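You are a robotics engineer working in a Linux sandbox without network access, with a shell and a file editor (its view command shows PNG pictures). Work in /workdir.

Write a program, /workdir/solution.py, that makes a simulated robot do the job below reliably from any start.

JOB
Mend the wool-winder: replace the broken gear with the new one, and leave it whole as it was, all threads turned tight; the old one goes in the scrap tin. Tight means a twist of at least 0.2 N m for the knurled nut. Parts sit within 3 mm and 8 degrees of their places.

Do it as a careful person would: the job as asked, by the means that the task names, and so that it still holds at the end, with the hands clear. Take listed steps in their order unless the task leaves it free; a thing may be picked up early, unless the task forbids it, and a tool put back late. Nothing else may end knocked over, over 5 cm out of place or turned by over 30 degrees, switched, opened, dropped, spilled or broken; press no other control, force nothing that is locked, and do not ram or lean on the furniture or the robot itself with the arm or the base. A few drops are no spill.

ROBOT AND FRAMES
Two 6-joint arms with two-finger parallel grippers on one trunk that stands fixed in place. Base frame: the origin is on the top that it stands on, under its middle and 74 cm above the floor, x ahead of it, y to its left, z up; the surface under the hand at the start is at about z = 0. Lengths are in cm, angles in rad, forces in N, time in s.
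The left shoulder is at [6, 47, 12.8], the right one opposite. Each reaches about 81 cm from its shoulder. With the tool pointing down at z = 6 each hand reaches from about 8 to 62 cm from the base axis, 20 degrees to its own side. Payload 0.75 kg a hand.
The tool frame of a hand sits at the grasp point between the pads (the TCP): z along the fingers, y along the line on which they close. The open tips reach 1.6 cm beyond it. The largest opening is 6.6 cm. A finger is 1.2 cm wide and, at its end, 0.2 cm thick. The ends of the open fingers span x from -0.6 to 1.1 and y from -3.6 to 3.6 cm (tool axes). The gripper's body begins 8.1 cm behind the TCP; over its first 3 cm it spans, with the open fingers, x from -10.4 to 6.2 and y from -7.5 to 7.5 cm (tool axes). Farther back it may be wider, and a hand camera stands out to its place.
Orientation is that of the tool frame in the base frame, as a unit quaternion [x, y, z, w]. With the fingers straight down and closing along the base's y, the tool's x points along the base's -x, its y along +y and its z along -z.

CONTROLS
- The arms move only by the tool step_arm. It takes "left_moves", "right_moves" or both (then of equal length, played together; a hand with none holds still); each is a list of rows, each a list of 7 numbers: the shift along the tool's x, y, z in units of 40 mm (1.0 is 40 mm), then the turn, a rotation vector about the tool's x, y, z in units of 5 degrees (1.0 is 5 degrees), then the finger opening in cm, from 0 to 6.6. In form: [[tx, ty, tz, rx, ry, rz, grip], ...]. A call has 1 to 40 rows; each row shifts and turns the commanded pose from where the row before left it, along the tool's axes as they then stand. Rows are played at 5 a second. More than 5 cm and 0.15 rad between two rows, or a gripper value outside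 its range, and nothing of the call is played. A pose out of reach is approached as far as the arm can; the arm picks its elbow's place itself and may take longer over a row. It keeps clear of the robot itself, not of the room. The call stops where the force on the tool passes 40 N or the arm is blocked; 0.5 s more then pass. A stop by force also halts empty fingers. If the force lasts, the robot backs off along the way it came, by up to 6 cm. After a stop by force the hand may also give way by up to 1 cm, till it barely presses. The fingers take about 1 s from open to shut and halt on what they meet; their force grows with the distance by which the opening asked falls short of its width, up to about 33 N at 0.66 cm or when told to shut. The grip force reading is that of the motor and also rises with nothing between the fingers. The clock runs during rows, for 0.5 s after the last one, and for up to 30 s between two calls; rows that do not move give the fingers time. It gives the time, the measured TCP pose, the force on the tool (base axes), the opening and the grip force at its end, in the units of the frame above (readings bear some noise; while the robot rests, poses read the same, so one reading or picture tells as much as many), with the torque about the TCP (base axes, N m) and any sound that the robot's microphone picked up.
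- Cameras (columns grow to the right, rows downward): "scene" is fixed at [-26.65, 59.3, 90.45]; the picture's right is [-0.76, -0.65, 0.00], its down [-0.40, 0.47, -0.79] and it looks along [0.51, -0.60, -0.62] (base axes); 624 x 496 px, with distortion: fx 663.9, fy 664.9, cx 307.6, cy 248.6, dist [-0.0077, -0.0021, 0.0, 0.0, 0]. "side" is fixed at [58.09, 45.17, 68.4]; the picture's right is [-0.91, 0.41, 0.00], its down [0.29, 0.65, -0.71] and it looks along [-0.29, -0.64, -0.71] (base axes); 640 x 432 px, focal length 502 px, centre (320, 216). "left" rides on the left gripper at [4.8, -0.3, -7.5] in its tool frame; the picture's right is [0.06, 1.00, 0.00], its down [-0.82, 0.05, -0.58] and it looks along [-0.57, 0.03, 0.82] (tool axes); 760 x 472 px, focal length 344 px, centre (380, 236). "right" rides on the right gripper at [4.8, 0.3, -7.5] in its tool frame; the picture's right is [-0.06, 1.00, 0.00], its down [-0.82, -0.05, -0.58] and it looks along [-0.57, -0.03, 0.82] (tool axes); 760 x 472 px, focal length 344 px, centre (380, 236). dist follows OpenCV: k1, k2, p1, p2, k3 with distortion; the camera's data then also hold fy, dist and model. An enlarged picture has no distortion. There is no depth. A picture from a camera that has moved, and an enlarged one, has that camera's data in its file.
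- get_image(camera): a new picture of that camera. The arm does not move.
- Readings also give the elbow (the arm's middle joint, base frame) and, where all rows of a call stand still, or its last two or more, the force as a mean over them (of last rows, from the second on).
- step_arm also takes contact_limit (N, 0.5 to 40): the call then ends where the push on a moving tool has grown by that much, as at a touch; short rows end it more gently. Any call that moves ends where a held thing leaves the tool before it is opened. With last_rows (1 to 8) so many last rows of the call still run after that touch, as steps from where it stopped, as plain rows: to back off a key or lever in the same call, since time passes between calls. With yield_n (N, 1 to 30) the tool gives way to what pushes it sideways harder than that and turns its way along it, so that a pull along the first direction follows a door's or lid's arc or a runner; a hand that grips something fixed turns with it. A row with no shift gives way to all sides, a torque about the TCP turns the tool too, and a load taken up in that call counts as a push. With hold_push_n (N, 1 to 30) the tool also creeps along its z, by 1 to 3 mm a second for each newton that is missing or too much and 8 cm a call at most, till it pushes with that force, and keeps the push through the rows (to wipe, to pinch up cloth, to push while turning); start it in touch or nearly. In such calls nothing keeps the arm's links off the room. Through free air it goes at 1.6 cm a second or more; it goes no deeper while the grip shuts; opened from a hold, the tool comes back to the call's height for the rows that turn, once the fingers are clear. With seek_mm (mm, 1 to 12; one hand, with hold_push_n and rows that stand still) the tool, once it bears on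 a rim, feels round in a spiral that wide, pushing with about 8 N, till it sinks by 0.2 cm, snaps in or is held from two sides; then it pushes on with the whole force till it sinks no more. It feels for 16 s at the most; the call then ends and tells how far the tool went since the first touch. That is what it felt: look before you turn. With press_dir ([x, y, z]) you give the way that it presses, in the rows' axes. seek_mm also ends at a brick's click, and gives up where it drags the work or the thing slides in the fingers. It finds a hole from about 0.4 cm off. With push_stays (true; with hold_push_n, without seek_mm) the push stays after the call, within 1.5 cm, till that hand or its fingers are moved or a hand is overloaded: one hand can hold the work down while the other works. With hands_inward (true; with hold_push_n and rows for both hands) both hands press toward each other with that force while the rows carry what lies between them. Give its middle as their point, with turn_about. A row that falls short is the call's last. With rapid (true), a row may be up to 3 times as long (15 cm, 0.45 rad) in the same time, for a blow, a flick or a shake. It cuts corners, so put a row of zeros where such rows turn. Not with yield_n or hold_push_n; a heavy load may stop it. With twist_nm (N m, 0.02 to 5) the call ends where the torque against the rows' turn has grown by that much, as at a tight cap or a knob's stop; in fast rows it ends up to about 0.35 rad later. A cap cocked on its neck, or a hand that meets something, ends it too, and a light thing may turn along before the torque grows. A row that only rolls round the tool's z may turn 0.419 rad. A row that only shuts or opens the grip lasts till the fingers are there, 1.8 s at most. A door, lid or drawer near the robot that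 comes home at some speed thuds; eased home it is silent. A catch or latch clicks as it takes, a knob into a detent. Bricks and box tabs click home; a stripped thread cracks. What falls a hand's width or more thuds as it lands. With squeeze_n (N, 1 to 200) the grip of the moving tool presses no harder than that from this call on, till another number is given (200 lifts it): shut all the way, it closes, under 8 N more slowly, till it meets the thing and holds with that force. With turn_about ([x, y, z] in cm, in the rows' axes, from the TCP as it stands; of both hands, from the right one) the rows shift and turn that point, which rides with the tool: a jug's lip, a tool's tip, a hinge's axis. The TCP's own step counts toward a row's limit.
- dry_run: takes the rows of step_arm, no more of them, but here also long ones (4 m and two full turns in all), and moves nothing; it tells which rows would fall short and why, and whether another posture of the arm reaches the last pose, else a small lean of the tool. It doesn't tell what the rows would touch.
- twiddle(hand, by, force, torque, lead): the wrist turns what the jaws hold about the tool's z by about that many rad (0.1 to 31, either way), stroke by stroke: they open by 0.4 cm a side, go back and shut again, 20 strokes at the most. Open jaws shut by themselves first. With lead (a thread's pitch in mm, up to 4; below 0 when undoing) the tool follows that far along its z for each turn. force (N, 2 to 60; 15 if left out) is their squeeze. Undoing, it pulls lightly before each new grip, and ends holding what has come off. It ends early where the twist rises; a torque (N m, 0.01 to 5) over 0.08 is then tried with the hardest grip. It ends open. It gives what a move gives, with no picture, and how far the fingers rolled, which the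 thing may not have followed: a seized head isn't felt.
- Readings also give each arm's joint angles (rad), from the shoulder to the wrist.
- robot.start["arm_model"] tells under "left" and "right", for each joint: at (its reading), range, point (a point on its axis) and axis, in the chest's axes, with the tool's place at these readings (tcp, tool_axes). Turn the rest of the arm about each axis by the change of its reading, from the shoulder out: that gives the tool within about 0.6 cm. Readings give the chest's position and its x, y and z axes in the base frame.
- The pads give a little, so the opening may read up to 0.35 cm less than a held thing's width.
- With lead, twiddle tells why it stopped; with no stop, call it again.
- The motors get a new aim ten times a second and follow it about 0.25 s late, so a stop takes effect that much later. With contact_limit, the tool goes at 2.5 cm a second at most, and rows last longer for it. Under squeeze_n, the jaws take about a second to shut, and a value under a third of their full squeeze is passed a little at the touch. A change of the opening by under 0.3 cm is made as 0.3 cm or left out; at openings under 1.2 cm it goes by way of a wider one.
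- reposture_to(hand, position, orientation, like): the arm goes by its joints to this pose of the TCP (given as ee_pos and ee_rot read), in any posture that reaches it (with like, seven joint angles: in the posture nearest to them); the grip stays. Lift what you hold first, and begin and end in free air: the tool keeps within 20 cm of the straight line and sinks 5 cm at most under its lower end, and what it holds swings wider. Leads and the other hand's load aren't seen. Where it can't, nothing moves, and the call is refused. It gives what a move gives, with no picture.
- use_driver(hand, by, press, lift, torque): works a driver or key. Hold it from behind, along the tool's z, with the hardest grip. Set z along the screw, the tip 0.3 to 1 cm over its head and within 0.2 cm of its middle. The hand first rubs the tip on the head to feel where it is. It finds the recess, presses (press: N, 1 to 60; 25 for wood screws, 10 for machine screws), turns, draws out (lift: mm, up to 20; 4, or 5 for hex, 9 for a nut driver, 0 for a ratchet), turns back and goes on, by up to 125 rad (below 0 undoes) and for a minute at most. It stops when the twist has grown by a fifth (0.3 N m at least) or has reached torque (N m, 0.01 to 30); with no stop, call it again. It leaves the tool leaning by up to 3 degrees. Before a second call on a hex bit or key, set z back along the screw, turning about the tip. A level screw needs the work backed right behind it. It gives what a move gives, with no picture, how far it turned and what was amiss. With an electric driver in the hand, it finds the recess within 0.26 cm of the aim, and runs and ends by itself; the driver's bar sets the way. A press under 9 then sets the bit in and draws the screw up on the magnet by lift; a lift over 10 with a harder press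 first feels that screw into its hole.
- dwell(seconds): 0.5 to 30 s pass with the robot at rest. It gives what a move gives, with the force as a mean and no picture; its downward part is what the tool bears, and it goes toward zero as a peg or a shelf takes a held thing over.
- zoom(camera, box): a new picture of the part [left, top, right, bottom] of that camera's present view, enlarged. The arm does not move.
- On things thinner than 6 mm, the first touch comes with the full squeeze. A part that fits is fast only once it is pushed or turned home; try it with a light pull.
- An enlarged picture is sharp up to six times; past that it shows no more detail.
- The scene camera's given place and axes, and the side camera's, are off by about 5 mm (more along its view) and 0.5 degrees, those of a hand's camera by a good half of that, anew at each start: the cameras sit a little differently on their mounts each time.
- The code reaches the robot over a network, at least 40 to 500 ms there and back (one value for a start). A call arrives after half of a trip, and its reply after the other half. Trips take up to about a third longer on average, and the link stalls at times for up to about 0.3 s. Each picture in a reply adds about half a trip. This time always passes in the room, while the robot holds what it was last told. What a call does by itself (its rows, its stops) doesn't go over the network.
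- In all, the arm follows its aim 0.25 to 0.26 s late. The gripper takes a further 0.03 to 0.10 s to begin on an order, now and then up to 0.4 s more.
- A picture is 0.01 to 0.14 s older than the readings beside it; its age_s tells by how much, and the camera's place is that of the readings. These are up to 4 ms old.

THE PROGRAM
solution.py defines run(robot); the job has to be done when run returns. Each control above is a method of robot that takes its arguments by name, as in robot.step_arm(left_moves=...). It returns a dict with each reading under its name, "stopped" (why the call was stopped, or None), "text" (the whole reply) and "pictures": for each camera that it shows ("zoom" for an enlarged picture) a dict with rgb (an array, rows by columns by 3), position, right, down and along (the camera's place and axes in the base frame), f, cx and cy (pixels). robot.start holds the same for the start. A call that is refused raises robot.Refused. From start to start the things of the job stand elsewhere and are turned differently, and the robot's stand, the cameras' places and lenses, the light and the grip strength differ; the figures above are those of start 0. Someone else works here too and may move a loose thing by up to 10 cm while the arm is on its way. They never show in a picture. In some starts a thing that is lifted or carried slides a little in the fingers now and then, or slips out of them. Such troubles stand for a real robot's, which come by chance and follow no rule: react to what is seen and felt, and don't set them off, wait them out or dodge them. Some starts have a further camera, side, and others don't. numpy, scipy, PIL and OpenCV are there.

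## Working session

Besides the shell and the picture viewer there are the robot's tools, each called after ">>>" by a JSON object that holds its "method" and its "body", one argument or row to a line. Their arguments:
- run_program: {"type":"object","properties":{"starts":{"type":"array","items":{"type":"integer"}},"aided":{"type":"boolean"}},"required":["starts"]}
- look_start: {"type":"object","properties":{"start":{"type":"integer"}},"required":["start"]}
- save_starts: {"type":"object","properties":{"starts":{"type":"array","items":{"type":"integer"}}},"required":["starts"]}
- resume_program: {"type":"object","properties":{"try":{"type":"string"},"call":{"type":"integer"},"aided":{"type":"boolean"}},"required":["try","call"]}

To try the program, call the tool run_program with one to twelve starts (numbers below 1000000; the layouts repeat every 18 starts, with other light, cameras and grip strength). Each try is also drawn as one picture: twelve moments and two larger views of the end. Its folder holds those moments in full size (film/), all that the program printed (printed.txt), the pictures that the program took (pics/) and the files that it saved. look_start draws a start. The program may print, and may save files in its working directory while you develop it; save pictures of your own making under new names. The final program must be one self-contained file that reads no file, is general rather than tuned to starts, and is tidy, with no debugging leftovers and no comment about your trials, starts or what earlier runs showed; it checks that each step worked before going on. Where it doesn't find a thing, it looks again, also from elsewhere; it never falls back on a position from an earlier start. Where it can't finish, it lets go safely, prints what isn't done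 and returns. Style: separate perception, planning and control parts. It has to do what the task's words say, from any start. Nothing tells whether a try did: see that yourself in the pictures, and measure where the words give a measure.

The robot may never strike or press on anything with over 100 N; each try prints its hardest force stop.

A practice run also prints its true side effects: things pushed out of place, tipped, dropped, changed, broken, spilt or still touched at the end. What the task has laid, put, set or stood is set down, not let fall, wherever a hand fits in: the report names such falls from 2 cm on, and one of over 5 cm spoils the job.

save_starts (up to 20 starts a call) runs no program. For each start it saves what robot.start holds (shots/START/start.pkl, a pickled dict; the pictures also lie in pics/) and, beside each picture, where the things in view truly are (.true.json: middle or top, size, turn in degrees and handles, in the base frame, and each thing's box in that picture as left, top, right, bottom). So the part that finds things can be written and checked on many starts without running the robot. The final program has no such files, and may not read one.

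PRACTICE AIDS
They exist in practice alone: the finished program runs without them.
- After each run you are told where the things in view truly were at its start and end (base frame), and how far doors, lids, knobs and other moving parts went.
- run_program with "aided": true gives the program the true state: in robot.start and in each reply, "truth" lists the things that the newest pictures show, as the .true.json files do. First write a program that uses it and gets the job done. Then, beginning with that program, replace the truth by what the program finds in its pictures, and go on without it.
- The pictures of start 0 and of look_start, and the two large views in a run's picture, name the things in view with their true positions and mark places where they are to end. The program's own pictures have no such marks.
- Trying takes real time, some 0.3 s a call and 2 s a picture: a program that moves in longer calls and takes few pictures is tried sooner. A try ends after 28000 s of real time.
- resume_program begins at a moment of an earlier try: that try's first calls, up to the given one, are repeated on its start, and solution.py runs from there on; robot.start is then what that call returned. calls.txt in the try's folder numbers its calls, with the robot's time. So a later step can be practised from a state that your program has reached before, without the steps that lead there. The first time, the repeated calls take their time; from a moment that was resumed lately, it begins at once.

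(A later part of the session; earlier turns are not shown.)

```bash
cd /workdir && cat src/a_geom.py src/b_model.py
```

```text
import copy
import functools
import itertools

import cv2
import numpy as np
from scipy.spatial import cKDTree
from scipy.spatial.transform import Rotation

# ======================================================================================
# Geometry: rigid frames and simple convex solids (lengths in cm, angles in rad)
# ======================================================================================

UP = np.array([0.0, 0.0, 1.0])


def unit(v):
    v = np.asarray(v, float)
    return v / np.maximum(np.linalg.norm(v, axis=-1, keepdims=True), 1e-12)


def rot(vector):
    return cv2.Rodrigues(np.array(vector, float))[0]


def rot_z(angle):
    return rot([0.0, 0.0, angle])


def rotvec(matrix):
    return Rotation.from_matrix(matrix).as_rotvec()


def wrap(angle, period=2 * np.pi):
    return (angle + period / 2) % period - period / 2


def circle(count):
    return np.arange(count) * 2 * np.pi / count


class Pose:
    """A rigid frame: x_outer = R @ x_inner + p."""

    def __init__(self, p=(0.0, 0.0, 0.0), R=None):
        self.p = np.array(p, float)
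        self.R = np.eye(3) if R is None else np.array(R, float)

    def __matmul__(self, other):
        return Pose(self.R @ other.p + self.p, self.R @ other.R)

    def __call__(self, points):
        return np.asarray(points, float) @ self.R.T + self.p

    def inv(self):
        return Pose(-self.R.T @ self.p, self.R.T)

    def shifted(self, shift):
        return Pose(self.p + shift, self.R)

    def turned(self, vector, pivot):
        turn = rot(vector)
        return Pose(pivot + turn @ (self.p - pivot), turn @ self.R)

    @property
    def yaw(self):
        return np.arctan2(self.R[1, 0] - self.R[0, 1], self.R[0, 0] + self.R[1, 1])

    @property
    def lean(self):
        return np.arccos(np.clip(self.R[2, 2], -1, 1))


def flat(x, y, z, yaw=0.0):
    return Pose([x, y, z], rot_z(yaw))


def rim_outline(eye, core, tangent, face_a, face_b, radius):
    """Where an edge between two faces, rounded by radius, forms the outline seen from eye."""
    sight = core - eye
    keep = np.sum(face_a * sight, 1) * np.sum(face_b * sight, 1) < 0
    out = unit(np.cross(tangent, sight))
    out *= np.sign(np.sum(out * (face_a + face_b), 1))[:, None]
    return (core + radius * out)[keep], out[keep]


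class Round:
    """An upright cylinder or cone. Solids without colour or edges hide things, but their outline is not used."""

    def __init__(self, colour, z0, z1, r0, r1=None, at=(0.0, 0.0), bevel=0.0, edges=True):
        self.colour, self.z0, self.z1, self.bevel, self.edges = colour, z0, z1, bevel, edges
        self.r0, self.r1 = r0, r0 if r1 is None else r1
        self.at = np.array([at[0], at[1], 0.0])
        self.slope = (self.r1 - self.r0) / (z1 - z0)

    def outline(self, eye, spacing):
        count = int(np.clip(2 * np.pi * max(self.r0, self.r1) / spacing, 24, 120))
        angle = circle(count)
        radial = np.c_[np.cos(angle), np.sin(angle), 0 * angle]
        tangent, side = np.cross(UP, radial), unit(radial - self.slope * UP)
        found = []
        for z, r, way in ((self.z0, self.r0, -1), (self.z1, self.r1, 1)):
            core = self.at + (r - self.bevel) * radial + (z - way * self.bevel) * UP
            found.append(rim_outline(eye, core, tangent, side, 0 * side + way * UP, self.bevel))
        offset = eye - self.at
        ratio = (self.r0 + self.slope * (eye[2] - self.z0)) / max(np.hypot(*offset[:2]), 1e-6)
        heights = np.arange(self.z0 + spacing / 2 + self.bevel, self.z1 - self.bevel, spacing)
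        if abs(ratio) < 1 and len(heights):
            for way in (-1, 1):
                a = np.arctan2(offset[1], offset[0]) + way * np.arccos(ratio)
                radial = np.array([np.cos(a), np.sin(a), 0.0])
                radii = self.r0 + self.slope * (heights - self.z0)
                points = self.at + np.outer(radii, radial) + np.outer(heights, UP)
                found.append((points, 0 * points + unit(radial - self.slope * UP)))
        return [np.vstack(part) for part in zip(*found)]

    def hit(self, eye, rays):
        """Distance along each ray to this solid, or infinity."""
        o = eye - self.at
        r_eye, r_ray = self.r0 + self.slope * (o[2] - self.z0), self.slope * rays[:, 2]
        a = rays[:, 0] ** 2 + rays[:, 1] ** 2 - r_ray ** 2
        b = rays[:, :2] @ o[:2] - r_eye * r_ray
        root = b * b - a * (o[:2] @ o[:2] - r_eye ** 2)
        with np.errstate(all="ignore"):
            t = (-b - np.sqrt(root)) / a
            z = o[2] + t * rays[:, 2]
            best = np.where((z >= self.z0) & (z <= self.z1) & (t > 0), t, np.inf)
            for z, r in ((self.z0, self.r0), (self.z1, self.r1)):
                t = (z - o[2]) / rays[:, 2]
                inside = np.hypot(o[0] + t * rays[:, 0], o[1] + t * rays[:, 1]) <= r
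                best = np.where(inside & (t > 0), np.minimum(best, t), best)
        return best

    def distance(self, points):
        x, y, z = (points - self.at).T
        out = np.hypot(x, y) - self.r0 - self.slope * (np.clip(z, self.z0, self.z1) - self.z0)
        beyond = np.maximum(self.z0 - z, z - self.z1)
        return np.hypot(np.maximum(out, 0), np.maximum(beyond, 0)) + np.minimum(np.maximum(out, beyond), 0)

    def skin(self):
        angle, z = np.meshgrid(circle(12), np.linspace(self.z0, self.z1, int(self.z1 - self.z0) + 2))
        r = self.r0 + self.slope * (z - self.z0)
        return self.at + np.stack([r * np.cos(angle), r * np.sin(angle), z], -1).reshape(-1, 3)


class Spot(Round):
    """A level disc on top of another solid, such as the mouth of a hole."""

    def __init__(self, colour, z, r, at=(0.0, 0.0), edges=True):
        super().__init__(colour, z, z + 0.004, r, at=at, edges=edges)


class Block:
    """A box along the axes of its body."""

    def __init__(self, colour, low, high, bevel=0.0, edges=True):
        self.colour, self.bevel, self.edges = colour, bevel, edges
        self.low, self.high = np.array(low, float), np.array(high, float)

    def outline(self, eye, spacing):
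        axes, ends = np.eye(3), (self.low + self.bevel, self.high - self.bevel)
        found = []
        for along in range(3):
            i, j = (along + 1) % 3, (along + 2) % 3
            steps = np.arange(ends[0][along] + spacing / 2, ends[1][along], spacing)
            for end_i in (0, 1):
                for end_j in (0, 1):
                    core = np.outer(steps, axes[along]) + ends[end_i][i] * axes[i] + ends[end_j][j] * axes[j]
                    found.append(rim_outline(eye, core, 0 * core + axes[along], 0 * core + (2 * end_i - 1) * axes[i],
                                             0 * core + (2 * end_j - 1) * axes[j], self.bevel))
        return [np.vstack(part) for part in zip(*found)]

    def hit(self, eye, rays):
        with np.errstate(all="ignore"):
            a, b = (self.low - eye) / rays, (self.high - eye) / rays
        enter, leave = np.minimum(a, b).max(1), np.maximum(a, b).min(1)
        return np.where((enter <= leave) & (enter > 0), enter, np.inf)

    def distance(self, points):
        out = np.maximum(self.low - points, points - self.high)
        return np.linalg.norm(np.maximum(out, 0), axis=1) + np.minimum(out.max(1), 0)

    def skin(self):
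        steps = [np.linspace(a, b, int((b - a) / 1.5) + 2) for a, b in zip(self.low, self.high)]
        points = np.stack(np.meshgrid(*steps), -1).reshape(-1, 3)
        return points[self.distance(points) > -1e-6]


class Body:
    """Solids that move together."""

    def __init__(self, solids, pose=None):
        self.solids, self.pose = list(solids), pose or Pose()
        self.bulk = [solid for solid in self.solids if not isinstance(solid, Spot)]
        self.points = np.vstack([solid.skin() for solid in self.bulk])
        self.middle = (self.points.min(0) + self.points.max(0)) / 2
        self.radius = np.linalg.norm(self.points - self.middle, axis=1).max()

    def at(self, pose):
        twin = copy.copy(self)
        twin.pose = pose
        return twin

    def skin(self):
        return self.pose(self.points)

    def distance(self, points):
        local = self.pose.inv()(points)
        return np.min([solid.distance(local) for solid in self.bulk], 0)

    def nearest(self, points, limit):
        """The least distance of any of the points, or limit if that is less."""
        points = points[np.linalg.norm(points - self.pose(self.middle), axis=1) < self.radius + limit]
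        return min(limit, self.distance(points).min()) if len(points) else limit


# ======================================================================================
# The things on the bench. The winder's frame has x along its base towards the yarn
# guide and z up from the table; each part's frame is at the foot of its own axis.
# ======================================================================================

BOARD_Z, BASE_TOP, GEAR_Z, GEAR_TOP, BRIDGE_TOP, HUB_TOP = 0.9, 2.5, 2.7, 3.9, 5.0, 6.7
NUT_X, LARGE_X, IDLER_X, SMALL_X, GUIDE_X, BRIDGE_X = (-12.0, 8.11), -7.11, -1.06, 3.19, 12.31, 0.1
NUT_FREE = 0.57          # how far above its seat a nut rests when it is off the thread
TIN_AT, TIN_FLOOR, HOLDER_AT = (-22.5, 0.5), 0.4, (19.5, 1.0)


class Teeth:
    """The ring of teeth round a gear's top face."""

    def __init__(self, count, x, z):
        self.count, self.centre = count, np.array([x, 0.0, z])
        self.root, self.tip = 0.15 * count - 0.39, 0.15 * count + 0.25
        self.pitch = 2 * np.pi / count

    def solids(self, colour):
        x, _, z = self.centre
        return [Round("any", z - 1.2, z - 0.01, self.tip, at=(x, 0), edges=False), Spot(colour, z, self.root, (x, 0))]


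IDLER_TEETH, LARGE_TEETH, SMALL_TEETH = Teeth(16, 0, 1.2), Teeth(24, LARGE_X, GEAR_TOP), Teeth(12, SMALL_X, GEAR_TOP)


def hub_solids(teeth):
    at = teeth.centre[:2]
    return [Round("slate", GEAR_TOP, HUB_TOP, 0.89, at=at, bevel=0.25), Round("steel", HUB_TOP, 7.5, 0.5, at=at),
            Round("steel", 7.5, 7.8, 0.5, 0.38, at=at)]


def base_solids():
    solids = [Block("green", (-14.5, -5.2, 1.5), (14.5, 5.2, BASE_TOP), bevel=0.45),
              Round("post", BASE_TOP, 4.2, 0.89, at=(GUIDE_X, 0)), Spot("hole", 4.2, 0.43, (GUIDE_X, 0)),
              Round("any", BASE_TOP, 4.9, 0.38, at=(IDLER_X, 0), edges=False)]
    for x in NUT_X:
        solids += [Round("post", BASE_TOP, 4.2, 0.79, at=(x, 0)), Round("steel", 4.2, 6.06, 0.3, at=(x, 0), bevel=0.1)]
    for teeth in (LARGE_TEETH, SMALL_TEETH):
        solids += teeth.solids("slate") + hub_solids(teeth)
    return solids


def tin_solids():
    solids = [Block(None, (-5, -5, 0), (5, 5, TIN_FLOOR))]
    for way in (-1, 1):
        for order in (1, -1):
            for colour, half, z0, z1 in ((None, 5.0, 0.0, 2.7), ("steel", 3.9, 2.7, 2.8)):
                corners = np.sort([(way * 4.7, -half)[::order], (way * 5.0, half)[::order]], 0)
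                solids.append(Block(colour, (*corners[0], z0), (*corners[1], z1)))
    return solids


BOARD = [Block("board", (-35.2, -25.2, BOARD_Z - 0.01), (35.2, 25.2, BOARD_Z)),
         Block("wood", (-36.0, -26.0, 0), (36.0, 26.0, BOARD_Z - 0.01), edges=False)]
RAILS = [Block("wood", (at - 0.5, -3.4, BOARD_Z), (at + 0.5, 2.6, BOARD_Z + 1)) for at in (-5, 7)]
LEAFLET = [Block("white", (-21.0, 0.0, -0.2), (21.0, 30.0, 0.0))]
LEAFLET_AT = Pose([0.0, 6.3, BOARD_Z], rot([1.08, 0.0, 0.0]))
HOLDER = [Round("wood", 0.0, 2.4, 1.3), Spot("hole", 2.4, 0.43)]
HOLDER_SEAT = 0.4


class Part(Body):
    """A part of the winder, with the measures for taking it and for putting it on its seat."""

    def __init__(self, name, solids, seat, entry, width, tips, top, clear=None, sides=24, pad=0.3, squeeze=200,
                 fit="loose", teeth=None, grips=None, most_pitch=0.6):
        super().__init__(solids)
        self.name, self.fit, self.teeth = name, fit, teeth
        self.seat = Pose([seat[0], 0.0, seat[1]])
        self.entry = entry                # height above the seat at which it meets what it slides onto
        self.clear = clear or entry       # height above the seat at which it may move sideways
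        self.rest = NUT_FREE if fit == "thread" else 0.0
        self.width, self.squeeze = width, squeeze
        self.tips, self.top = tips, top   # heights of the finger tips in the grip, and of what they pass on the way
        self.pad = pad                    # where its axis lies along the tool's x
        self.sides = sides                # the number of equal turns about its axis that leave it the same
        self.grips = grips or sides       # the number of turns at which the fingers can take it
        self.most_pitch = most_pitch      # how far the tool may then lean
        self.fast = fit == "push"         # whether it has snapped onto its shaft
        self.place = "seat"               # or "board", "hand", "holder", "tin", or None while it is lost


def make_parts():
    def gear(name, colour):
        return Part(name, IDLER_TEETH.solids(colour) + [Spot("hole", 1.205, 0.43)], (IDLER_X, GEAR_Z), entry=2.2,
                    clear=5.2, width=5.25, tips=0.2, top=1.2, sides=16, squeeze=20, teeth=IDLER_TEETH,
                    most_pitch=0.4)

    def nut(name, x):
        return Part(name, [Round("brass", 0, 1.29, 1.3), Spot("hole", 1.29, 0.32)], (x, BRIDGE_TOP), entry=1.06,
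                    width=2.5, tips=0.25, top=1.3, pad=0.08, fit="thread", most_pitch=0.0)

    holes = [(IDLER_X, 0.47), (GUIDE_X, 0.45), (LARGE_X, 0.97), (SMALL_X, 0.97)] + [(x, 0.38) for x in NUT_X]
    bridge = [Block("cream", (-13.6, -1.6, 0), (13.6, 1.6, 0.8))]
    bridge += [Spot("hole", 0.8, r, (x - BRIDGE_X, 0)) for x, r in holes]
    guide = [Round("steel", 0, 2.0, 0.39), Round("steel", 2.0, 2.32, 0.78), Round("steel", 2.32, 5.97, 0.39),
             Round("blue", 5.97, 6.3, 0.87), Round("blue", 6.3, 7.0, 0.6, edges=False),
             Round("blue", 7.0, 8.6, 0.86, bevel=0.2)]
    crank = [Round("red", 0, 2.0, 1.3, bevel=0.2), Block("red", (-5.17, -0.74, 0), (0, 0.74, 0.8), bevel=0.12),
             Round("wood", 0.8, 2.6, 0.6, 0.91, at=(-4.4, 0)), Round("wood", 2.2, 3.6, 0.91, at=(-4.4, 0), bevel=0.43)]
    parts = [
        Part("cone", [Round("orange", 0, 6.97, 2.105, 1.56), Spot("hole", 6.97, 1.16)], (SMALL_X, 7.7), entry=3.0,
             width=3.55, tips=3.7, top=7.0, squeeze=15),
        Part("guide", guide, (GUIDE_X, 3.0), entry=2.0, width=1.65, tips=7.1, top=8.6),
        Part("turntable", [Round("cream", 0, 1.0, 2.9), Round("cream", 1.0, 4.0, 1.05, bevel=0.3)], (SMALL_X, HUB_TOP),
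             entry=1.15, width=2.05, tips=1.6, top=4.0, grips=12, fit="push"),
        Part("crank", crank, (LARGE_X, HUB_TOP), entry=1.15, width=2.5, tips=0.25, top=2.0, sides=1, grips=12,
             fit="push"),
        nut("crank's nut", NUT_X[0]), nut("guide's nut", NUT_X[1]),
        Part("bridge", bridge, (BRIDGE_X, 4.2), entry=2.5, clear=3.7, width=3.15, tips=0.1, top=0.8, sides=1,
             grips=2, most_pitch=0.4),
        gear("broken gear", "yellow"), gear("new gear", "white")]
    return {part.name: part for part in parts}
```

```bash
cd /workdir && cat src/c_view.py src/d_fingers.py
```

```text
# ======================================================================================
# Perception: pictures, and fitting solids to their outlines
# ======================================================================================

# Colours as (log brightness, log red/green, log blue/green) against the grey board,
# each with its spread.
COLOURS = {
    "board": ((0.0, 0.0, 0.0), (0.5, 0.10, 0.12)),
    "green": ((-0.25, -0.40, -0.17), (0.55, 0.16, 0.14)),
    "post": ((-0.55, -0.50, -0.20), (0.60, 0.25, 0.18)),
    "cream": ((0.40, 0.0, -0.03), (0.35, 0.08, 0.13)),
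    "white": ((0.55, -0.02, 0.08), (0.32, 0.08, 0.10)),
    "orange": ((-0.15, 0.62, -0.80), (0.50, 0.20, 0.35)),
    "red": ((-0.25, 1.15, 0.10), (0.50, 0.35, 0.25)),
    "blue": ((0.0, -0.52, 0.33), (0.50, 0.22, 0.16)),
    "brass": ((-0.10, 0.20, -0.85), (0.55, 0.14, 0.32)),
    "yellow": ((0.05, 0.12, -1.00), (0.45, 0.13, 0.35)),
    "wood": ((0.25, 0.16, -0.28), (0.45, 0.10, 0.20)),
    "steel": ((0.35, 0.0, 0.03), (0.45, 0.13, 0.18)),
    "slate": ((-0.35, -0.03, 0.12), (0.55, 0.10, 0.14)),
    "hole": ((-0.9, 0.0, 0.0), (0.70, 0.50, 0.60)),
    "black": ((-1.3, 0.0, 0.03), (0.60, 0.20, 0.20)),
    "any": ((0.0, 0.0, 0.0), (0.90, 3.00, 3.00)),
}
COLOUR_INDEX = {name: i for i, name in enumerate(COLOURS)}
COLOUR_MEAN = np.array([c[0] for c in COLOURS.values()])
COLOUR_SPREAD = np.array([c[1] for c in COLOURS.values()])
BRIGHT_GREYS = [COLOUR_INDEX[name] for name in ("cream", "white", "steel")]
UNKNOWN = -1
NARROW, WIDE, WIDEST = (10, 6, 3.5, 2.2), (22, 14, 8, 5, 3, 2.2), (36, 26, 18, 12, 8, 5, 3, 2.2)


def tone(rgb):
    rgb = rgb + 4.0
    return np.log(np.stack([rgb.mean(-1), rgb[..., 0] / rgb[..., 1], rgb[..., 2] / rgb[..., 1]], -1))


def board_tone(rgb):
    """The tone of the commonest dull grey in a picture."""
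    tones = tone(cv2.resize(rgb, None, fx=0.2, fy=0.2, interpolation=cv2.INTER_AREA)).reshape(-1, 3)
    tones = tones[(tones[:, 0] > 4.1) & (np.abs(tones[:, 1] - 0.04) < 0.14) & (np.abs(tones[:, 2] + 0.13) < 0.2)]
    if len(tones) < 50:
        return np.array([4.8, 0.04, -0.13])
    centre = np.array([np.percentile(tones[:, 0], 35), *np.median(tones[:, 1:], 0)])
    for _ in range(4):
        weight = np.exp(-0.5 * np.sum(((tones - centre) / (0.15, 0.04, 0.05)) ** 2, 1)) + 1e-9
        centre = weight @ tones / weight.sum()
    return centre


class View:
    """One picture with its pinhole camera. The camera's axes are right, down and along."""

    def __init__(self, picture):
        self.rgb = np.asarray(picture["rgb"], np.float32)
        self.height, self.width = self.rgb.shape[:2]
        self.f = np.array([picture["f"], picture.get("fy", picture["f"])])
        self.centre = np.array([picture["cx"], picture["cy"]]) - 0.5
        u, _, vt = np.linalg.svd(np.c_[picture["right"], picture["down"], picture["along"]])
        self.camera = Pose(picture["position"], u @ vt)
        self.grey = board_tone(self.rgb)
        self.hidden = np.zeros((self.height, self.width), bool)

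    def local(self, points):
        return (points - self.camera.p) @ self.camera.R

    def pixels(self, points):
        seen = self.local(points)
        return seen[..., :2] / np.maximum(seen[..., 2:], 1e-3) * self.f + self.centre

    def rays(self, pixels):
        return unit(np.c_[(pixels - self.centre) / self.f, np.ones(len(pixels))]) @ self.camera.R.T

    def sample(self, pixels):
        pixels = np.asarray(pixels, np.float32)
        return cv2.remap(self.rgb, pixels[..., 0], pixels[..., 1], cv2.INTER_LINEAR, borderMode=cv2.BORDER_REPLICATE)

    def cells(self, pixels):
        """The rows and columns of pixels, held within the picture."""
        return (np.clip(pixels[..., 1] + 0.5, 0, self.height - 1).astype(int),
                np.clip(pixels[..., 0] + 0.5, 0, self.width - 1).astype(int))

    def sees(self, pixels, margin=3):
        inside = np.all((pixels >= margin) & (pixels < (self.width - margin, self.height - margin)), -1)
        return inside & ~self.hidden[self.cells(pixels)]

    def misfit(self, rgb, colour):
        """Squared distance, in spreads, between pixel values and colours of the table above."""
        return np.sum(((tone(rgb) - self.grey - COLOUR_MEAN[colour]) / COLOUR_SPREAD[colour]) ** 2, -1)

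    def likeness(self, colour):
        """For each pixel, how much it looks like a colour, from 0 to 1."""
        if colour not in BRIGHT_GREYS:
            return np.exp(-self.misfit(self.rgb, colour) / 6)
        tones = tone(self.rgb) - self.grey
        hue = np.sum(((tones - COLOUR_MEAN[colour]) / COLOUR_SPREAD[colour])[..., 1:] ** 2, -1)
        return np.clip(0.3 + 1.4 * tones[..., 0], 0, 1) * np.exp(-hue / 8)


def cast(bodies, eye, rays, skip=None):
    """Distance and colour of the first solid along each ray."""
    depth, colour = np.full(len(rays), np.inf), np.full(len(rays), COLOUR_INDEX["board"])
    for body in bodies:
        near = np.flatnonzero(np.linalg.norm(np.cross(rays, body.pose(body.middle) - eye), axis=1) < body.radius + 0.3)
        origin, local = body.pose.inv()(eye), rays[near] @ body.pose.R
        for solid in body.solids if len(near) else ():
            t = solid.hit(origin, local)
            if skip is not None:
                t[skip[near] == id(solid)] = np.inf
            first = t < depth[near]
            depth[near[first]], colour[near[first]] = t[first], COLOUR_INDEX.get(solid.colour, UNKNOWN)
    return depth, colour


def outline(eye, bodies, others, spacing):
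    """Points of the bodies' outlines that can be seen from eye, the way out there, and the colours on both sides."""
    found = []
    for body in bodies:
        for solid in body.solids:
            if solid.edges and solid.colour:
                points, out = solid.outline(body.pose.inv()(eye), spacing)
                found.append((body.pose(points), out @ body.pose.R.T, np.full(len(out), id(solid)),
                              np.full(len(out), COLOUR_INDEX[solid.colour])))
    points, out, owner, inner = (np.concatenate(column) for column in zip(*found))
    reach = np.linalg.norm(points - eye, axis=1)
    aside = out * np.minimum(reach, 40)[:, None]
    rays = unit(np.vstack([points - 0.002 * aside, points + 0.005 * aside]) - eye)
    depth, colour = (a.reshape(2, -1) for a in cast(bodies + others, eye, rays, np.tile(owner, 2)))
    keep = (depth[0] > reach - 0.15) & (depth[1] > reach - 0.4) & (colour[1] != inner) & (colour[1] != UNKNOWN)
    return points[keep], out[keep], inner[keep], colour[1][keep]


def find_edges(view, pixels, normal, inner, outer, reach):
    """For each outline point, the offset along its normal of the likeliest edge, and a weight."""
    step = 0.5 if reach <= 8 else 1.0
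    side, span = int(2.5 / step), int(1 / step)
    offsets = np.arange(-int(reach / step) - side - 1, int(reach / step) + side + 2) * step
    line = pixels[:, None] + offsets[None, :, None] * normal[:, None]
    across = normal[:, None, ::-1] * (1, -1)
    profile = sum(view.sample(line + k * across) for k in (-1.2, 0, 1.2)) / 3
    index = np.arange(side, len(offsets) - side)
    change = (profile[:, index + span] - profile[:, index - span]) / np.exp(view.grey[0])
    shade = change.mean(-1, keepdims=True)
    strength = np.sqrt(shade[..., 0] ** 2 + 3 * np.sum((change - shade) ** 2, -1))
    misfit = view.misfit(profile[:, index - side], inner[:, None])
    misfit = misfit + 0.5 * np.minimum(view.misfit(profile[:, index + side], outer[:, None]), 9)
    score = strength / (strength + 0.25) * np.exp(-misfit / 6 - 0.5 * (offsets[index] / reach) ** 2)
    score = (score * view.sees(line[:, index], 2))[:, 1:-1]
    middle = strength[:, 1:-1]
    score *= (middle >= strength[:, :-2]) & (middle > strength[:, 2:]) & (middle > 0.06)
    best, rows = score.argmax(1), np.arange(len(pixels))
    a, b, c = (strength[rows, best + k] for k in range(3))
    offset = offsets[index[best + 1]] + step * np.clip(0.5 * (a - c) / np.minimum(a - 2 * b + c, -1e-9), -1, 1)
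    return offset, np.clip(score[rows, best] / 0.3, 0, 1) * (score[rows, best] > 0.05)


class Fit:
    """A motion of some bodies, with the share and the number of their outline points that then lie on edges."""

    def __init__(self, motion=None, share=0.0, count=0):
        self.motion, self.share, self.count = motion or Pose(), share, count

    @property
    def quality(self):
        return self.share * self.count / (self.count + 8)


def moved(bodies, motion):
    return [body.at(motion @ body.pose) for body in bodies]


def fit_outline(view, bodies, others, slack, pivot, reaches=NARROW, spacing=0.2, behind=None):
    """Move bodies from their expected poses until their outlines lie on the picture's edges.

    slack gives how far they are likely to be shifted along x, y, z and turned about these axes through pivot.
    """
    state, prior = np.zeros(6), np.diag(1 / np.square(slack))
    motion, result = Pose(), Fit()
    for reach in reaches:
        points, out, inner, outer = outline(view.camera.p, moved(bodies, motion), others, spacing)
        keep = view.sees(view.pixels(points))
        if keep.sum() < 8:
            return Fit()
        points, out, inner = points[keep], out[keep], inner[keep]
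        outer = np.full(len(inner), COLOUR_INDEX[behind]) if behind else outer[keep]
        sight, pixels = points - view.camera.p, view.pixels(points)
        normal = unit((np.cross(np.cross(sight, out), sight) @ view.camera.R)[:, :2] / view.f)
        offset, weight = find_edges(view, pixels, normal, inner, outer, reach)
        target, points = np.sum(pixels * normal, 1) + offset, motion.inv()(points)
        for scale in (reach, reach / 2, reach / 3, max(reach / 5, 0.7)):
            seen = view.local(motion(points))
            error = target - np.sum(view.pixels(motion(points)) * normal, 1)
            pull = normal * view.f / seen[:, 2:]
            pull = np.c_[pull, -np.sum(pull * seen[:, :2], 1) / seen[:, 2]] @ view.camera.R.T
            jacobian = np.c_[pull, np.cross((points - pivot) @ motion.R.T, pull)]
            w = 0.25 * weight / (1 + (error / scale) ** 2) ** 2 / max(scale, 1.0) ** 2
            state += np.linalg.solve(jacobian.T @ (jacobian * w[:, None]) + prior,
                                     jacobian.T @ (w * error) - prior @ state)
            motion = Pose().turned(state[3:], pivot).shifted(state[:3])
        agree = (weight > 0) & (np.abs(error) < 1.5)
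        result = Fit(motion, agree.mean(), int(agree.sum()))
    return result


def sweep(view, bodies, others, radius, turns, step):
    """Level motions within radius that lay the bodies on patches of their own colours, the best first."""
    centre, eye = bodies[0].pose.p, view.camera.p
    line = np.arange(-int(radius / step), int(radius / step) + 1) * step
    shifts = np.stack(np.meshgrid(line, line, [0.0]), -1).reshape(-1, 3)
    shifts = shifts[np.linalg.norm(shifts, axis=1) <= radius]
    coarse = np.stack(np.meshgrid(np.arange(2, view.width, 4), np.arange(2, view.height, 4)), -1)
    covered = np.isfinite(cast(others, eye, view.rays(coarse.reshape(-1, 2)))[0]).reshape(coarse.shape[:2])
    free = ~view.hidden & (cv2.resize(covered.astype(np.float32), (view.width, view.height)) == 0)
    free[[0, -1]] = free[:, [0, -1]] = False
    blur, maps, found = 0.4 * step * view.f[0] / np.linalg.norm(centre - eye), {}, []
    for turn in turns:
        spin = Pose().turned(turn * UP, centre)
        points, out, inner, _ = outline(eye, moved(bodies, spin), [], 0.25)
        score, chosen = np.zeros(len(shifts)), np.linspace(0, len(points) - 1, min(len(points), 100)).astype(int)
        for colour in set(inner[chosen]):
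            if colour not in maps:
                maps[colour] = cv2.GaussianBlur(view.likeness(colour), (0, 0), blur)
            k = chosen[inner[chosen] == colour]
            inside, outside = (view.cells(view.pixels((points[k] + way * step * out[k])[:, None] + shifts))
                               for way in (-0.45, 1.0))
            score += np.sum((maps[colour][inside] - maps[colour][outside]) * (free[inside] & free[outside]), 0)
        for _ in range(4):
            best = score.argmax()
            found.append((score[best] / len(chosen), spin.shifted(shifts[best])))
            score[np.linalg.norm(shifts - shifts[best], axis=1) < 3 * step] = -1
    return [motion for _, motion in sorted(found, key=lambda f: -f[0])]


def search(view, bodies, others, radius, turns, step, slack):
    """The best fit of bodies anywhere within radius of their poses, turned by one of turns."""
    size = view.f[0] / np.linalg.norm(bodies[0].pose.p - view.camera.p)
    reaches = [reach for reach in WIDE if reach < max(2.2 * step * size, 6)]

    def fit_from(motion):
        fit = fit_outline(view, moved(bodies, motion), others, slack, motion(bodies[0].pose.p), reaches, step / 3)
        return Fit(fit.motion @ motion, fit.share, fit.count)

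    best = max(map(fit_from, sweep(view, bodies, others, radius, turns, step)[:5]), key=lambda fit: fit.quality)
    around = [best.motion.shifted(2 * step * rot_z(angle)[:, 0]) for angle in circle(6)] * int(0.2 < best.quality < 0.85)
    return max([best, *map(fit_from, around)], key=lambda fit: fit.quality)


def tooth_phase(view, pose, teeth, others):
    """How far a gear's teeth are turned from the x axis of pose, and how clearly their bright ridges stand out."""
    steps = 16
    angle, radius = np.meshgrid(np.arange(teeth.count * steps) * teeth.pitch / steps,
                                teeth.root + np.array([0.12, 0.22, 0.32]))
    points = pose(teeth.centre + np.stack([radius * np.cos(angle), radius * np.sin(angle), 0 * angle], -1))
    pixels, sight = view.pixels(points), points[1] - view.camera.p
    seen = view.sees(pixels).all(0) & (cast(others, view.camera.p, unit(sight))[0] > np.linalg.norm(sight, axis=1) - 0.3)
    whole = seen.reshape(teeth.count, steps).all(1)
    if whole.sum() < 4:
        return 0.0, 0.0
    red = np.log(view.sample(pixels)[..., 0] + 20).mean(0).reshape(teeth.count, steps)[whole]
    comb = sum(np.roll(red.mean(0), k) for k in (-1, 0, 0, 1)) / 4
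    peak = comb.argmax()
    a, b, c = comb[np.arange(peak - 1, peak + 2) % steps]
    phase = (peak + 0.5 * (a - c) / min(a - 2 * b + c, -1e-9)) * teeth.pitch / steps
    return wrap(phase, teeth.pitch), b - comb.mean()


class Finger:
    """The outline of one finger in the tool's frame; way is the side of the tool's y that it is on."""

    colour, edges = "black", True

    def __init__(self, gap, way):
        def point(x, y, z):
            return np.array([x, way * (gap / 2 + y), z])

        self.way = way
        self.ridge = point(0.874, 0.242, 1.6), point(1.804, 2.216, -3.0)
        self.end = point(0.874, 0.0, 1.6), point(-0.094, 0.0, 1.6)
        self.heel = point(-0.094, 0.0, 1.6), point(-2.136, 0.567, -4.0)
        self.rest = [point(-3.2, 0.86, -7.0), point(0.0, 9.0, -7.0), point(3.07, 9.0, -5.0), point(3.07, 1.6, -5.0),
                     point(1.804, 2.216, -3.0)]

    def skin(self):
        """The corners of the patch that the finger hides from the hand's camera."""
        return np.array([self.ridge[0], self.end[0], self.heel[0], *self.rest])

    def outline(self, eye, spacing):
        points, out = [], []
        for (a, b), first, last, count, way in ((self.ridge, 0.05, 0.6, 30, (1, self.way, 0)),
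                                                (self.end, 0.2, 0.85, 10, (0, -self.way, 0)),
                                                (self.heel, 0.04, 0.85, 36, (0, -self.way, 0))):
            line = a + np.outer(np.linspace(first, last, count), b - a)
            normal = unit(np.cross(b - a, line - eye))
            points.append(line)
            out.append(normal * np.sign(normal @ way)[:, None])
        return np.vstack(points), np.vstack(out)

    def hit(self, eye, rays):
        return np.full(len(rays), np.inf)


def find_mount(view, nominal, gap):
    """Where the camera truly sits in the tool's frame, from the outline of the open fingers."""
    view.camera = nominal
    fingers, slack = [Body([Finger(gap, -1), Finger(gap, 1)])], (0.3, 0.2, 0.45, 0.004, 0.004, 0.004)
    fits = [fit_outline(view, fingers, [], slack, nominal.p, (reach, 16, 10, 6, 3, 2), behind="any")
            for reach in (30, 18, 45)]
    best = max(fits, key=lambda fit: fit.share)
    return best.motion.inv() @ nominal, best.share


def hide_fingers(view, tool, gap):
    mask = np.zeros(view.hidden.shape, np.uint8)
    for way in (-1, 1):
        cv2.fillPoly(mask, [np.round(view.pixels(tool(Finger(gap, way).skin()))).astype(np.int32)], 1)
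    view.hidden = cv2.dilate(mask, np.ones((9, 9), np.uint8)) > 0
```

```bash
cd /workdir && cat src/e_bench.py src/g_chain.py
```

```text
# ======================================================================================
# Perception: keeping track of the things on the bench
# ======================================================================================

class Trouble(Exception):
    """A step went wrong in a way that another attempt may put right."""


class Lost(Trouble):
    """A thing has to be looked for."""

    def __init__(self, thing):
        super().__init__("a thing is not where it was")
        self.thing = thing


def level(motion, about):
    """The part of a motion that shifts a point sideways and turns about the vertical."""
    return Pose().turned(motion.yaw * UP, about).shifted((motion(about) - about) * (1, 1, 0))


class Bench:
    """Where everything is believed to be."""

    def __init__(self):
        self.base = Body(base_solids(), flat(35, 0, 0))
        self.board = Body(BOARD, flat(45, 0, 0, -np.pi / 2))
        self.rails = Body(RAILS, self.board.pose)
        self.leaflet = Body(LEAFLET, self.board.pose @ LEAFLET_AT)
        self.holder = Body(HOLDER, self.board.pose @ flat(*HOLDER_AT, BOARD_Z))
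        self.tin = Body(tin_solids(), self.board.pose @ flat(*TIN_AT, BOARD_Z))
        self.parts = make_parts()
        for part in self.parts.values():
            part.pose = self.base.pose @ part.seat
        self.parts["new gear"].place = None
        self.mesh_votes = 0j
        self.reserved = {}                # for some parts, the room on the board that is kept for them

    def winder(self):
        return [self.base] + [part for part in self.parts.values() if part.place == "seat"]

    def things(self, *but):
        parts = [part for part in self.parts.values() if part.place not in (None, "hand")]
        return [t for t in [self.base, self.rails, self.leaflet, self.holder, self.tin] + parts if t not in but]

    def move(self, bodies, motion):
        for body in bodies:
            body.pose = motion @ body.pose

    def height(self, part):
        """How far a part is above its seat."""
        return part.pose.p[2] - part.seat.p[2]

    def is_home(self, part):
        return part.fast if part.fit == "push" else self.height(part) < part.rest + 0.3

    def socket(self, part, rise):
        """The seat, holder or tin that a part is in, or at most rise above; otherwise None."""
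        sockets = [("seat", self.base.pose(part.seat.p), 0.8, part.entry)]
        sockets += [("holder", self.holder.pose(HOLDER_SEAT * UP), 0.8, 2.0)] * (part.name == "guide")
        sockets += [("tin", self.tin.pose(TIN_FLOOR * UP), 3.0, 1.0)] * (part.name == "broken gear")
        for place, foot, radius, depth in sockets:
            if np.linalg.norm((part.pose.p - foot)[:2]) < radius and part.pose.p[2] < foot[2] + depth + rise:
                return place
        return None

    def mesh(self):
        """The turn, in the winder's frame, at which the idler's teeth fit between those of its neighbours."""
        return np.angle(self.mesh_votes) / IDLER_TEETH.count


class Eyes:
    """Updates the bench, and each arm's idea of where it is, from pictures."""

    def __init__(self, link, arms, bench):
        self.link, self.arms, self.bench = link, arms, bench

    def fixed_views(self):
        for camera in ("scene", "side"):
            if camera in self.link.robot.start["pictures"]:
                yield View(self.link.call("get_image", camera=camera)["pictures"][camera])

    def survey(self):
        """Find the winder and the board with a fixed camera, and get a first idea of where the new gear lies."""
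        bench, gear, slack = self.bench, self.bench.parts["new gear"], (1.5, 1.5, 0.01, 0.002, 0.002, 0.1)
        board = [bench.board, bench.rails, bench.leaflet, bench.holder]
        for view in self.fixed_views():
            fit = search(view, bench.winder(), [], 35, circle(36), 1.0, slack)
            if fit.quality < 0.45:
                continue
            bench.move(bench.winder(), fit.motion)
            fit = search(view, board, bench.winder(), 30, np.radians(np.arange(-45, 46, 3)), 1.5, slack)
            if fit.quality < 0.3:
                continue
            bench.move(board + [bench.tin], fit.motion)
            gear.pose = bench.board.pose @ flat(0, -12, BOARD_Z)
            bench.move([gear], search(view, [gear], bench.things(), 40, [0.0], 0.6, slack).motion)
            return
        raise Trouble("no fixed camera shows the winder on its board")

    def look(self, arm):
        """A picture from a hand's camera. What the hand holds is measured in it."""
        view = arm.look()
        view.screens = [hand_at(other.pose, other.gap) for other in self.arms if other is not arm]
        if arm.load:
            self.measure_load(arm, view)
            view.screens.append(arm.load.at(view.tool @ arm.hold))
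        return view

    def measure_load(self, arm, view):
        """See how a part lies in the fingers. It may have slid in them, or have pivoted between their tips."""
        part, in_tool = arm.load, copy.copy(view)
        in_tool.camera = arm.mount

        def fit_from(hold, slack, reaches):
            fit = fit_outline(in_tool, [part.at(hold)], [], slack, PINCH, reaches, behind="any")
            return fit.quality, fit.motion @ hold

        quality, hold = fit_from(arm.first_hold, (0.25, 0.25, 0.25, 0.015, 0.03, 0.04), NARROW)
        for tilt, drop in ((0, 0), (0.1, 0), (-0.1, 0), (0, 0.7), (0.25, 0), (-0.25, 0), (0.45, 0), (-0.45, 0)):
            if quality > 0.75:
                break
            guess = arm.first_hold.turned([0, tilt, 0], PINCH).shifted([0, 0, drop])
            again = fit_from(guess, (0.5, 0.3, 0.6, 0.03, 0.08, 0.1), WIDE)
            if again[0] > quality + 0.08:
                quality, hold = again
        if quality < 0.3:
            raise Trouble(f"the {part.name} does not lie in the hand as it should")
        if np.linalg.norm(hold.p - arm.first_hold.p) > 0.4:
            arm.first_hold = hold
        part.pose = view.tool @ hold
        self.find_teeth(view, part, [])
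        arm.hold = view.tool.inv() @ part.pose

    def find_teeth(self, view, part, others):
        if part.teeth:
            phase, clarity = tooth_phase(view, part.pose, part.teeth, others)
            if clarity > 0.03:
                part.pose = part.pose @ flat(0, 0, 0, phase)

    def fix(self, arm, view):
        """Correct the arm's idea of its pose by where the picture shows the winder, unless that has slid."""
        bench, winder = self.bench, self.bench.winder()
        others, pivot, doubt = bench.things(*winder) + view.screens, view.tool(PINCH), arm.doubt()
        slack = np.repeat([doubt, doubt / 30], 3)
        fit = fit_outline(view, winder, others, slack, pivot, NARROW if doubt < 0.3 else WIDE)
        for rock in (0.03, -0.03) if fit.count < 200 and fit.share < 0.9 else ():
            start = fit.motion @ Pose().turned(rock * bench.base.pose.R[:, 0], bench.base.pose(BASE_TOP * UP))
            again = fit_outline(view, moved(winder, start), others, slack, pivot, NARROW)
            again.motion = again.motion @ start
            fit = again if again.quality > fit.quality + 0.1 else fit
        if fit.share < 0.85:
            again = fit_outline(view, winder, others, np.maximum(slack, (1, 1, 0.4, 0.015, 0.015, 0.06)), pivot, WIDEST)
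            fit = again if again.quality > fit.quality + 0.03 else fit
        if fit.share < 0.7:
            again = search(view, winder, others, 12, np.radians(np.arange(-24, 25, 6)), 0.6, (1, 1, 1, 0.06, 0.06, 0.1))
            fit = again if again.quality > fit.quality + 0.05 else fit
        if fit.quality < 0.4 or fit.count < 40:
            raise Trouble("the winder is not to be seen")
        if arm.fixed_at and (fit.motion.lean > 0.07 or abs(fit.motion(pivot)[2] - pivot[2]) > 1.2):
            raise Trouble("the winder does not stand as it should")
        shift = level(fit.motion, pivot)
        slid = max(np.linalg.norm(shift(pivot) - pivot), 20 * abs(shift.yaw))
        if slid < 0.2 + 1.5 * doubt:
            shift, slid = Pose(), 0.0
        bench.move(winder, shift)
        arm.correct(view, shift @ fit.motion.inv(), sure=fit.share > 0.82 and fit.count > 200)
        if slid > 3:
            raise Trouble("the winder has moved")
        if bench.parts["bridge"].place == "seat":
            self.allow_for_play(arm, view)

    def allow_for_play(self, arm, view):
        """The bridge may sit a little off its middle, so the rest of the winder and the bridge are fitted apart."""
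        bench, bridge, pivot = self.bench, self.bench.parts["bridge"], view.tool(PINCH)
        rest = [body for body in bench.winder() if body is not bridge]
        fit = fit_outline(view, rest, bench.things(*rest) + view.screens, (0.08, 0.08, 0.04, 0.002, 0.002, 0.005), pivot,
                          NARROW[1:])
        if fit.quality > 0.5:
            arm.correct(view, fit.motion.inv(), sure=False)
        centred = bridge.at(bench.base.pose @ bridge.seat.shifted(bench.height(bridge) * UP))
        fit = fit_outline(view, [centred], bench.things(bridge) + view.screens, (0.08, 0.08, 0.01, 0.001, 0.001, 0.005),
                          centred.pose.p, NARROW[1:])
        if fit.quality > 0.7:
            bridge.pose = level(fit.motion, centred.pose.p) @ centred.pose

    def locate(self, view, thing, radius=11, least=0.45):
        """Find a thing that stands free, at its expected pose or within radius of it."""
        others, slack = self.bench.things(thing) + view.screens, (0.6, 0.6, 0.3, 0.01, 0.01, 0.05)
        fit = fit_outline(view, [thing], others, slack, thing.pose.p, NARROW)
        if fit.quality < 0.7:
            turns = [0.0] if getattr(thing, "sides", 1) > 1 or thing is self.bench.holder else circle(36)
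            again = search(view, [thing], others, radius, turns, 0.5, slack)
            fit = again if again.quality > fit.quality + 0.05 else fit
        if fit.quality < 0.8 and getattr(thing, "teeth", None):
            found = thing.at(fit.motion @ thing.pose)
            again = fit_outline(view, [found], others, (0.4, 0.4, 0.4, 0.15, 0.15, 0.01), found.pose.p, NARROW)
            again.motion = again.motion @ fit.motion
            fit = again if again.quality > fit.quality + 0.1 else fit
        if fit.quality < least:
            return False
        thing.pose = fit.motion @ thing.pose
        if isinstance(thing, Part):
            self.find_teeth(view, thing, others)
        return True

    def locate_on_seat(self, view, part):
        """Measure how high a part is on its seat, and how it is turned."""
        bench, others, best = self.bench, self.bench.things(part) + view.screens, Fit()
        for height in (bench.height(part), 0.0, 0.6, 1.2, 2.0):
            guess = part.at(flat(*bench.base.pose(part.seat.p + height * UP), part.pose.yaw))
            fit = fit_outline(view, [guess], others, (0.03, 0.03, 0.3, 0.003, 0.003, 0.1), guess.pose.p, NARROW)
            if fit.quality > best.quality + 0.05:
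                best, pose = fit, fit.motion @ guess.pose
            if best.quality > 0.7:
                break
        if best.quality < 0.4:
            return False
        part.pose = pose
        self.find_teeth(view, part, others)
        return True

    def read_mesh(self, view):
        bench = self.bench
        bench.mesh_votes /= 2
        for teeth in (LARGE_TEETH, SMALL_TEETH):
            others = bench.things(bench.base) + view.screens + [Body(hub_solids(teeth), bench.base.pose)]
            phase, clarity = tooth_phase(view, bench.base.pose, teeth, others)
            bench.mesh_votes -= clarity * np.exp(-1j * teeth.count * phase)

    def watch(self, arm, thing):
        """Look at a thing that the hand is close to. It is trouble if it is far from where it was expected."""
        view, before = self.look(arm), thing.pose
        if thing in self.bench.winder():
            self.fix(arm, view)
            if arm.load and arm.load.teeth:
                self.read_mesh(view)
            if thing is not self.bench.base and not self.locate_on_seat(view, thing):
                raise Trouble(f"the {thing.name} is not to be seen on its seat")
        elif not self.locate(view, thing):
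            raise Lost(thing)
        elif np.linalg.norm(thing.pose.p - before.p) > 3 or (getattr(thing, "sides", 2) == 1
                                                             and abs(wrap(thing.pose.yaw - before.yaw)) > 0.2):
            raise Trouble("a thing has been moved")


# ======================================================================================
# Planning: what an arm can reach
# ======================================================================================

DOWN = np.diag([-1.0, 1.0, -1.0])
OPEN = 6.6
PINCH = np.array([0.3, 0.0, 0.9])        # the middle of the finger pads' ends, in the tool's frame
FINGER_END = np.array([0.39, 0.0, 1.6])


def tool_at(position, yaw=0.0, lean=(0.0, 0.0, 0.0)):
    """The tool pointing down and then turned by lean; at yaw 0 it closes along the base's y."""
    return Pose(position, rot(lean) @ rot_z(yaw) @ DOWN)


def yaw_and_lean(tool):
    axis = np.cross(-UP, tool.R[:, 2])
    lean = unit(axis) * np.arctan2(np.linalg.norm(axis), -tool.R[2, 2])
    return Pose(R=rot(-lean) @ tool.R @ DOWN).yaw, lean


def difference(to, origin):
    return np.r_[to.p - origin.p, rotvec(to.R @ origin.R.T)]


def displaced(pose, twist):
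    return Pose(pose.p + twist[:3], rot(twist[3:]) @ pose.R)


def finger_blocks(gap):
    """Boxes around the two fingers, in the tool's frame."""
    blocks, g = [], gap / 2
    for x0, x1, y0, y1, z0, z1 in ((-0.6, 1.1, 0, 0.6, 0.6, 1.6), (-1.0, 1.4, 0, 1.2, -0.6, 0.6),
                                   (-1.3, 1.5, 0, 1.6, -1.5, -0.6), (-1.6, 1.7, 0, 2.0, -2.4, -1.5),
                                   (-2.4, 2.4, 0, 2.8, -4.8, -2.4), (-3.2, 3.1, -1, 3.4, -8.1, -4.8)):
        blocks += [Block(None, (x0, g + y0, z0), (x1, g + y1, z1)), Block(None, (x0, -g - y1, z0), (x1, -g - y0, z1))]
    return blocks


HAND_BLOCKS = [Block(None, (-3.5, -8.0, -12.0), (3.5, 8.0, -7.6)), Block(None, (-11.0, -2.8, -14.5), (-3.0, 2.8, -7.6)),
               Block(None, (3.0, -2.8, -12.5), (6.8, 2.8, -6.5)), Block(None, (-3.7, -4.5, -24.0), (3.7, 4.5, -12.0))]


@functools.lru_cache(maxsize=None)
def hand_shape(gap):
    return Body(finger_blocks(gap) + HAND_BLOCKS)


def hand_at(tool, gap):
    return hand_shape(round(gap, 1)).at(tool)


class Chain:
    """The kinematics of one arm: waist, shoulder, elbow, forearm roll, wrist bend and wrist roll."""

    def __init__(self, model, chest):
        self.roll_limit, self.bend_limit = model["range"][6][1], model["range"][5][1]
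        u, _, vt = np.linalg.svd(np.transpose(model["tool_axes"]))
        self.shoulder, elbow, wrist = chest(np.array(model["point"])[[1, 3, 5]])
        self.upper, self.fore = np.linalg.norm(elbow - self.shoulder), np.linalg.norm(wrist - elbow)
        self.wrist = (chest @ Pose(model["tcp"], u @ vt)).inv()(wrist)

    def bearing(self, point):
        return np.arctan2(*(point - self.shoulder)[1::-1])

    def forearm(self, wrist):
        """The direction from the elbow to the wrist."""
        span, bearing = np.linalg.norm(wrist - self.shoulder), self.bearing(wrist)
        sag = np.arccos(np.clip((span ** 2 + self.fore ** 2 - self.upper ** 2) / (2 * span * self.fore), -1, 1))
        slope = np.arcsin((wrist - self.shoulder)[2] / span) - sag
        return np.array([np.cos(slope) * np.cos(bearing), np.cos(slope) * np.sin(bearing), np.sin(slope)])

    def jacobian(self, tool):
        """How the tool shifts and turns with each joint."""
        wrist = tool(self.wrist)
        forearm, across = self.forearm(wrist), rot_z(self.bearing(wrist))[:, 1]
        axes = np.array([UP, across, across, forearm, unit(np.cross(forearm, tool.R[:, 2])), tool.R[:, 2]])
        points = np.array([self.shoulder, self.shoulder, wrist - self.fore * forearm, wrist, wrist, wrist])
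        return np.r_[np.cross(axes, tool.p - points).T, axes.T]

    def posture(self, tool):
        """The shoulder's distance from the wrist, the wrist's bend, and its roll (0 with the camera inward)."""
        wrist = tool(self.wrist)
        forearm = tool.R.T @ self.forearm(wrist)
        return np.linalg.norm(wrist - self.shoulder), np.arccos(forearm[2]), np.arctan2(-forearm[1], -forearm[0])

    def reaches(self, tool, spare=1.0):
        span, bend, roll = self.posture(tool)
        return (20 < span < self.upper + self.fore - spare and 0.4 < bend < self.bend_limit - 0.1
                and abs(roll) < self.roll_limit - 0.1 * spare)

    def between(self, start, end):
        """Poses along a straight line, with the hand turning the way that its wrist allows."""
        (yaw_a, lean_a), (yaw_b, lean_b) = yaw_and_lean(start), yaw_and_lean(end)
        swing = self.bearing(end(self.wrist)) - self.bearing(start(self.wrist))
        swing += self.posture(end)[2] - self.posture(start)[2]
        turn = swing + wrap(yaw_b - yaw_a - swing)
        count = max(1, int(np.ceil(max(abs(turn) / 0.3, np.linalg.norm(end.p - start.p) / 3))))
        return [tool_at(start.p + t * (end.p - start.p), yaw_a + t * turn, lean_a + t * (lean_b - lean_a))
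                for t in np.arange(1, count + 1) / count]


class Misreading:
    """How a hand's true pose differs from its reading: by an offset in each joint, and by a shift of the whole arm."""

    SPREAD = np.r_[np.radians([0.8, 0.7, 0.8, 1.5, 1.8, 3.5]), 0.6, 0.6, 0.2]
    NOISE = np.repeat([0.12, 0.005], 3)

    def __init__(self, chain):
        self.chain, self.samples, self.offsets, self.rest = chain, [], np.zeros(9), np.zeros(6)

    def basis(self, read):
        return np.c_[self.chain.jacobian(read), np.eye(6, 3)]

    def at(self, read):
        return self.basis(read) @ self.offsets + self.rest

    def learn(self, read, error, keep):
        """Take note of the error at a pose. Those that are kept also tell of the error at other poses."""
        if keep:
            self.samples = [sample for sample in self.samples if np.linalg.norm(sample[0].p - read.p) > 4
                            or sample[0].R[:, 2] @ read.R[:, 2] < 0.99] + [(read, error)]
            rows = [self.basis(pose) / self.NOISE[:, None] for pose, _ in self.samples] + [np.diag(1 / self.SPREAD)]
            wanted = [known / self.NOISE for _, known in self.samples] + [np.zeros(9)]
            self.offsets = np.linalg.lstsq(np.vstack(rows), np.concatenate(wanted), rcond=None)[0]
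        self.rest = error - self.basis(read) @ self.offsets
```

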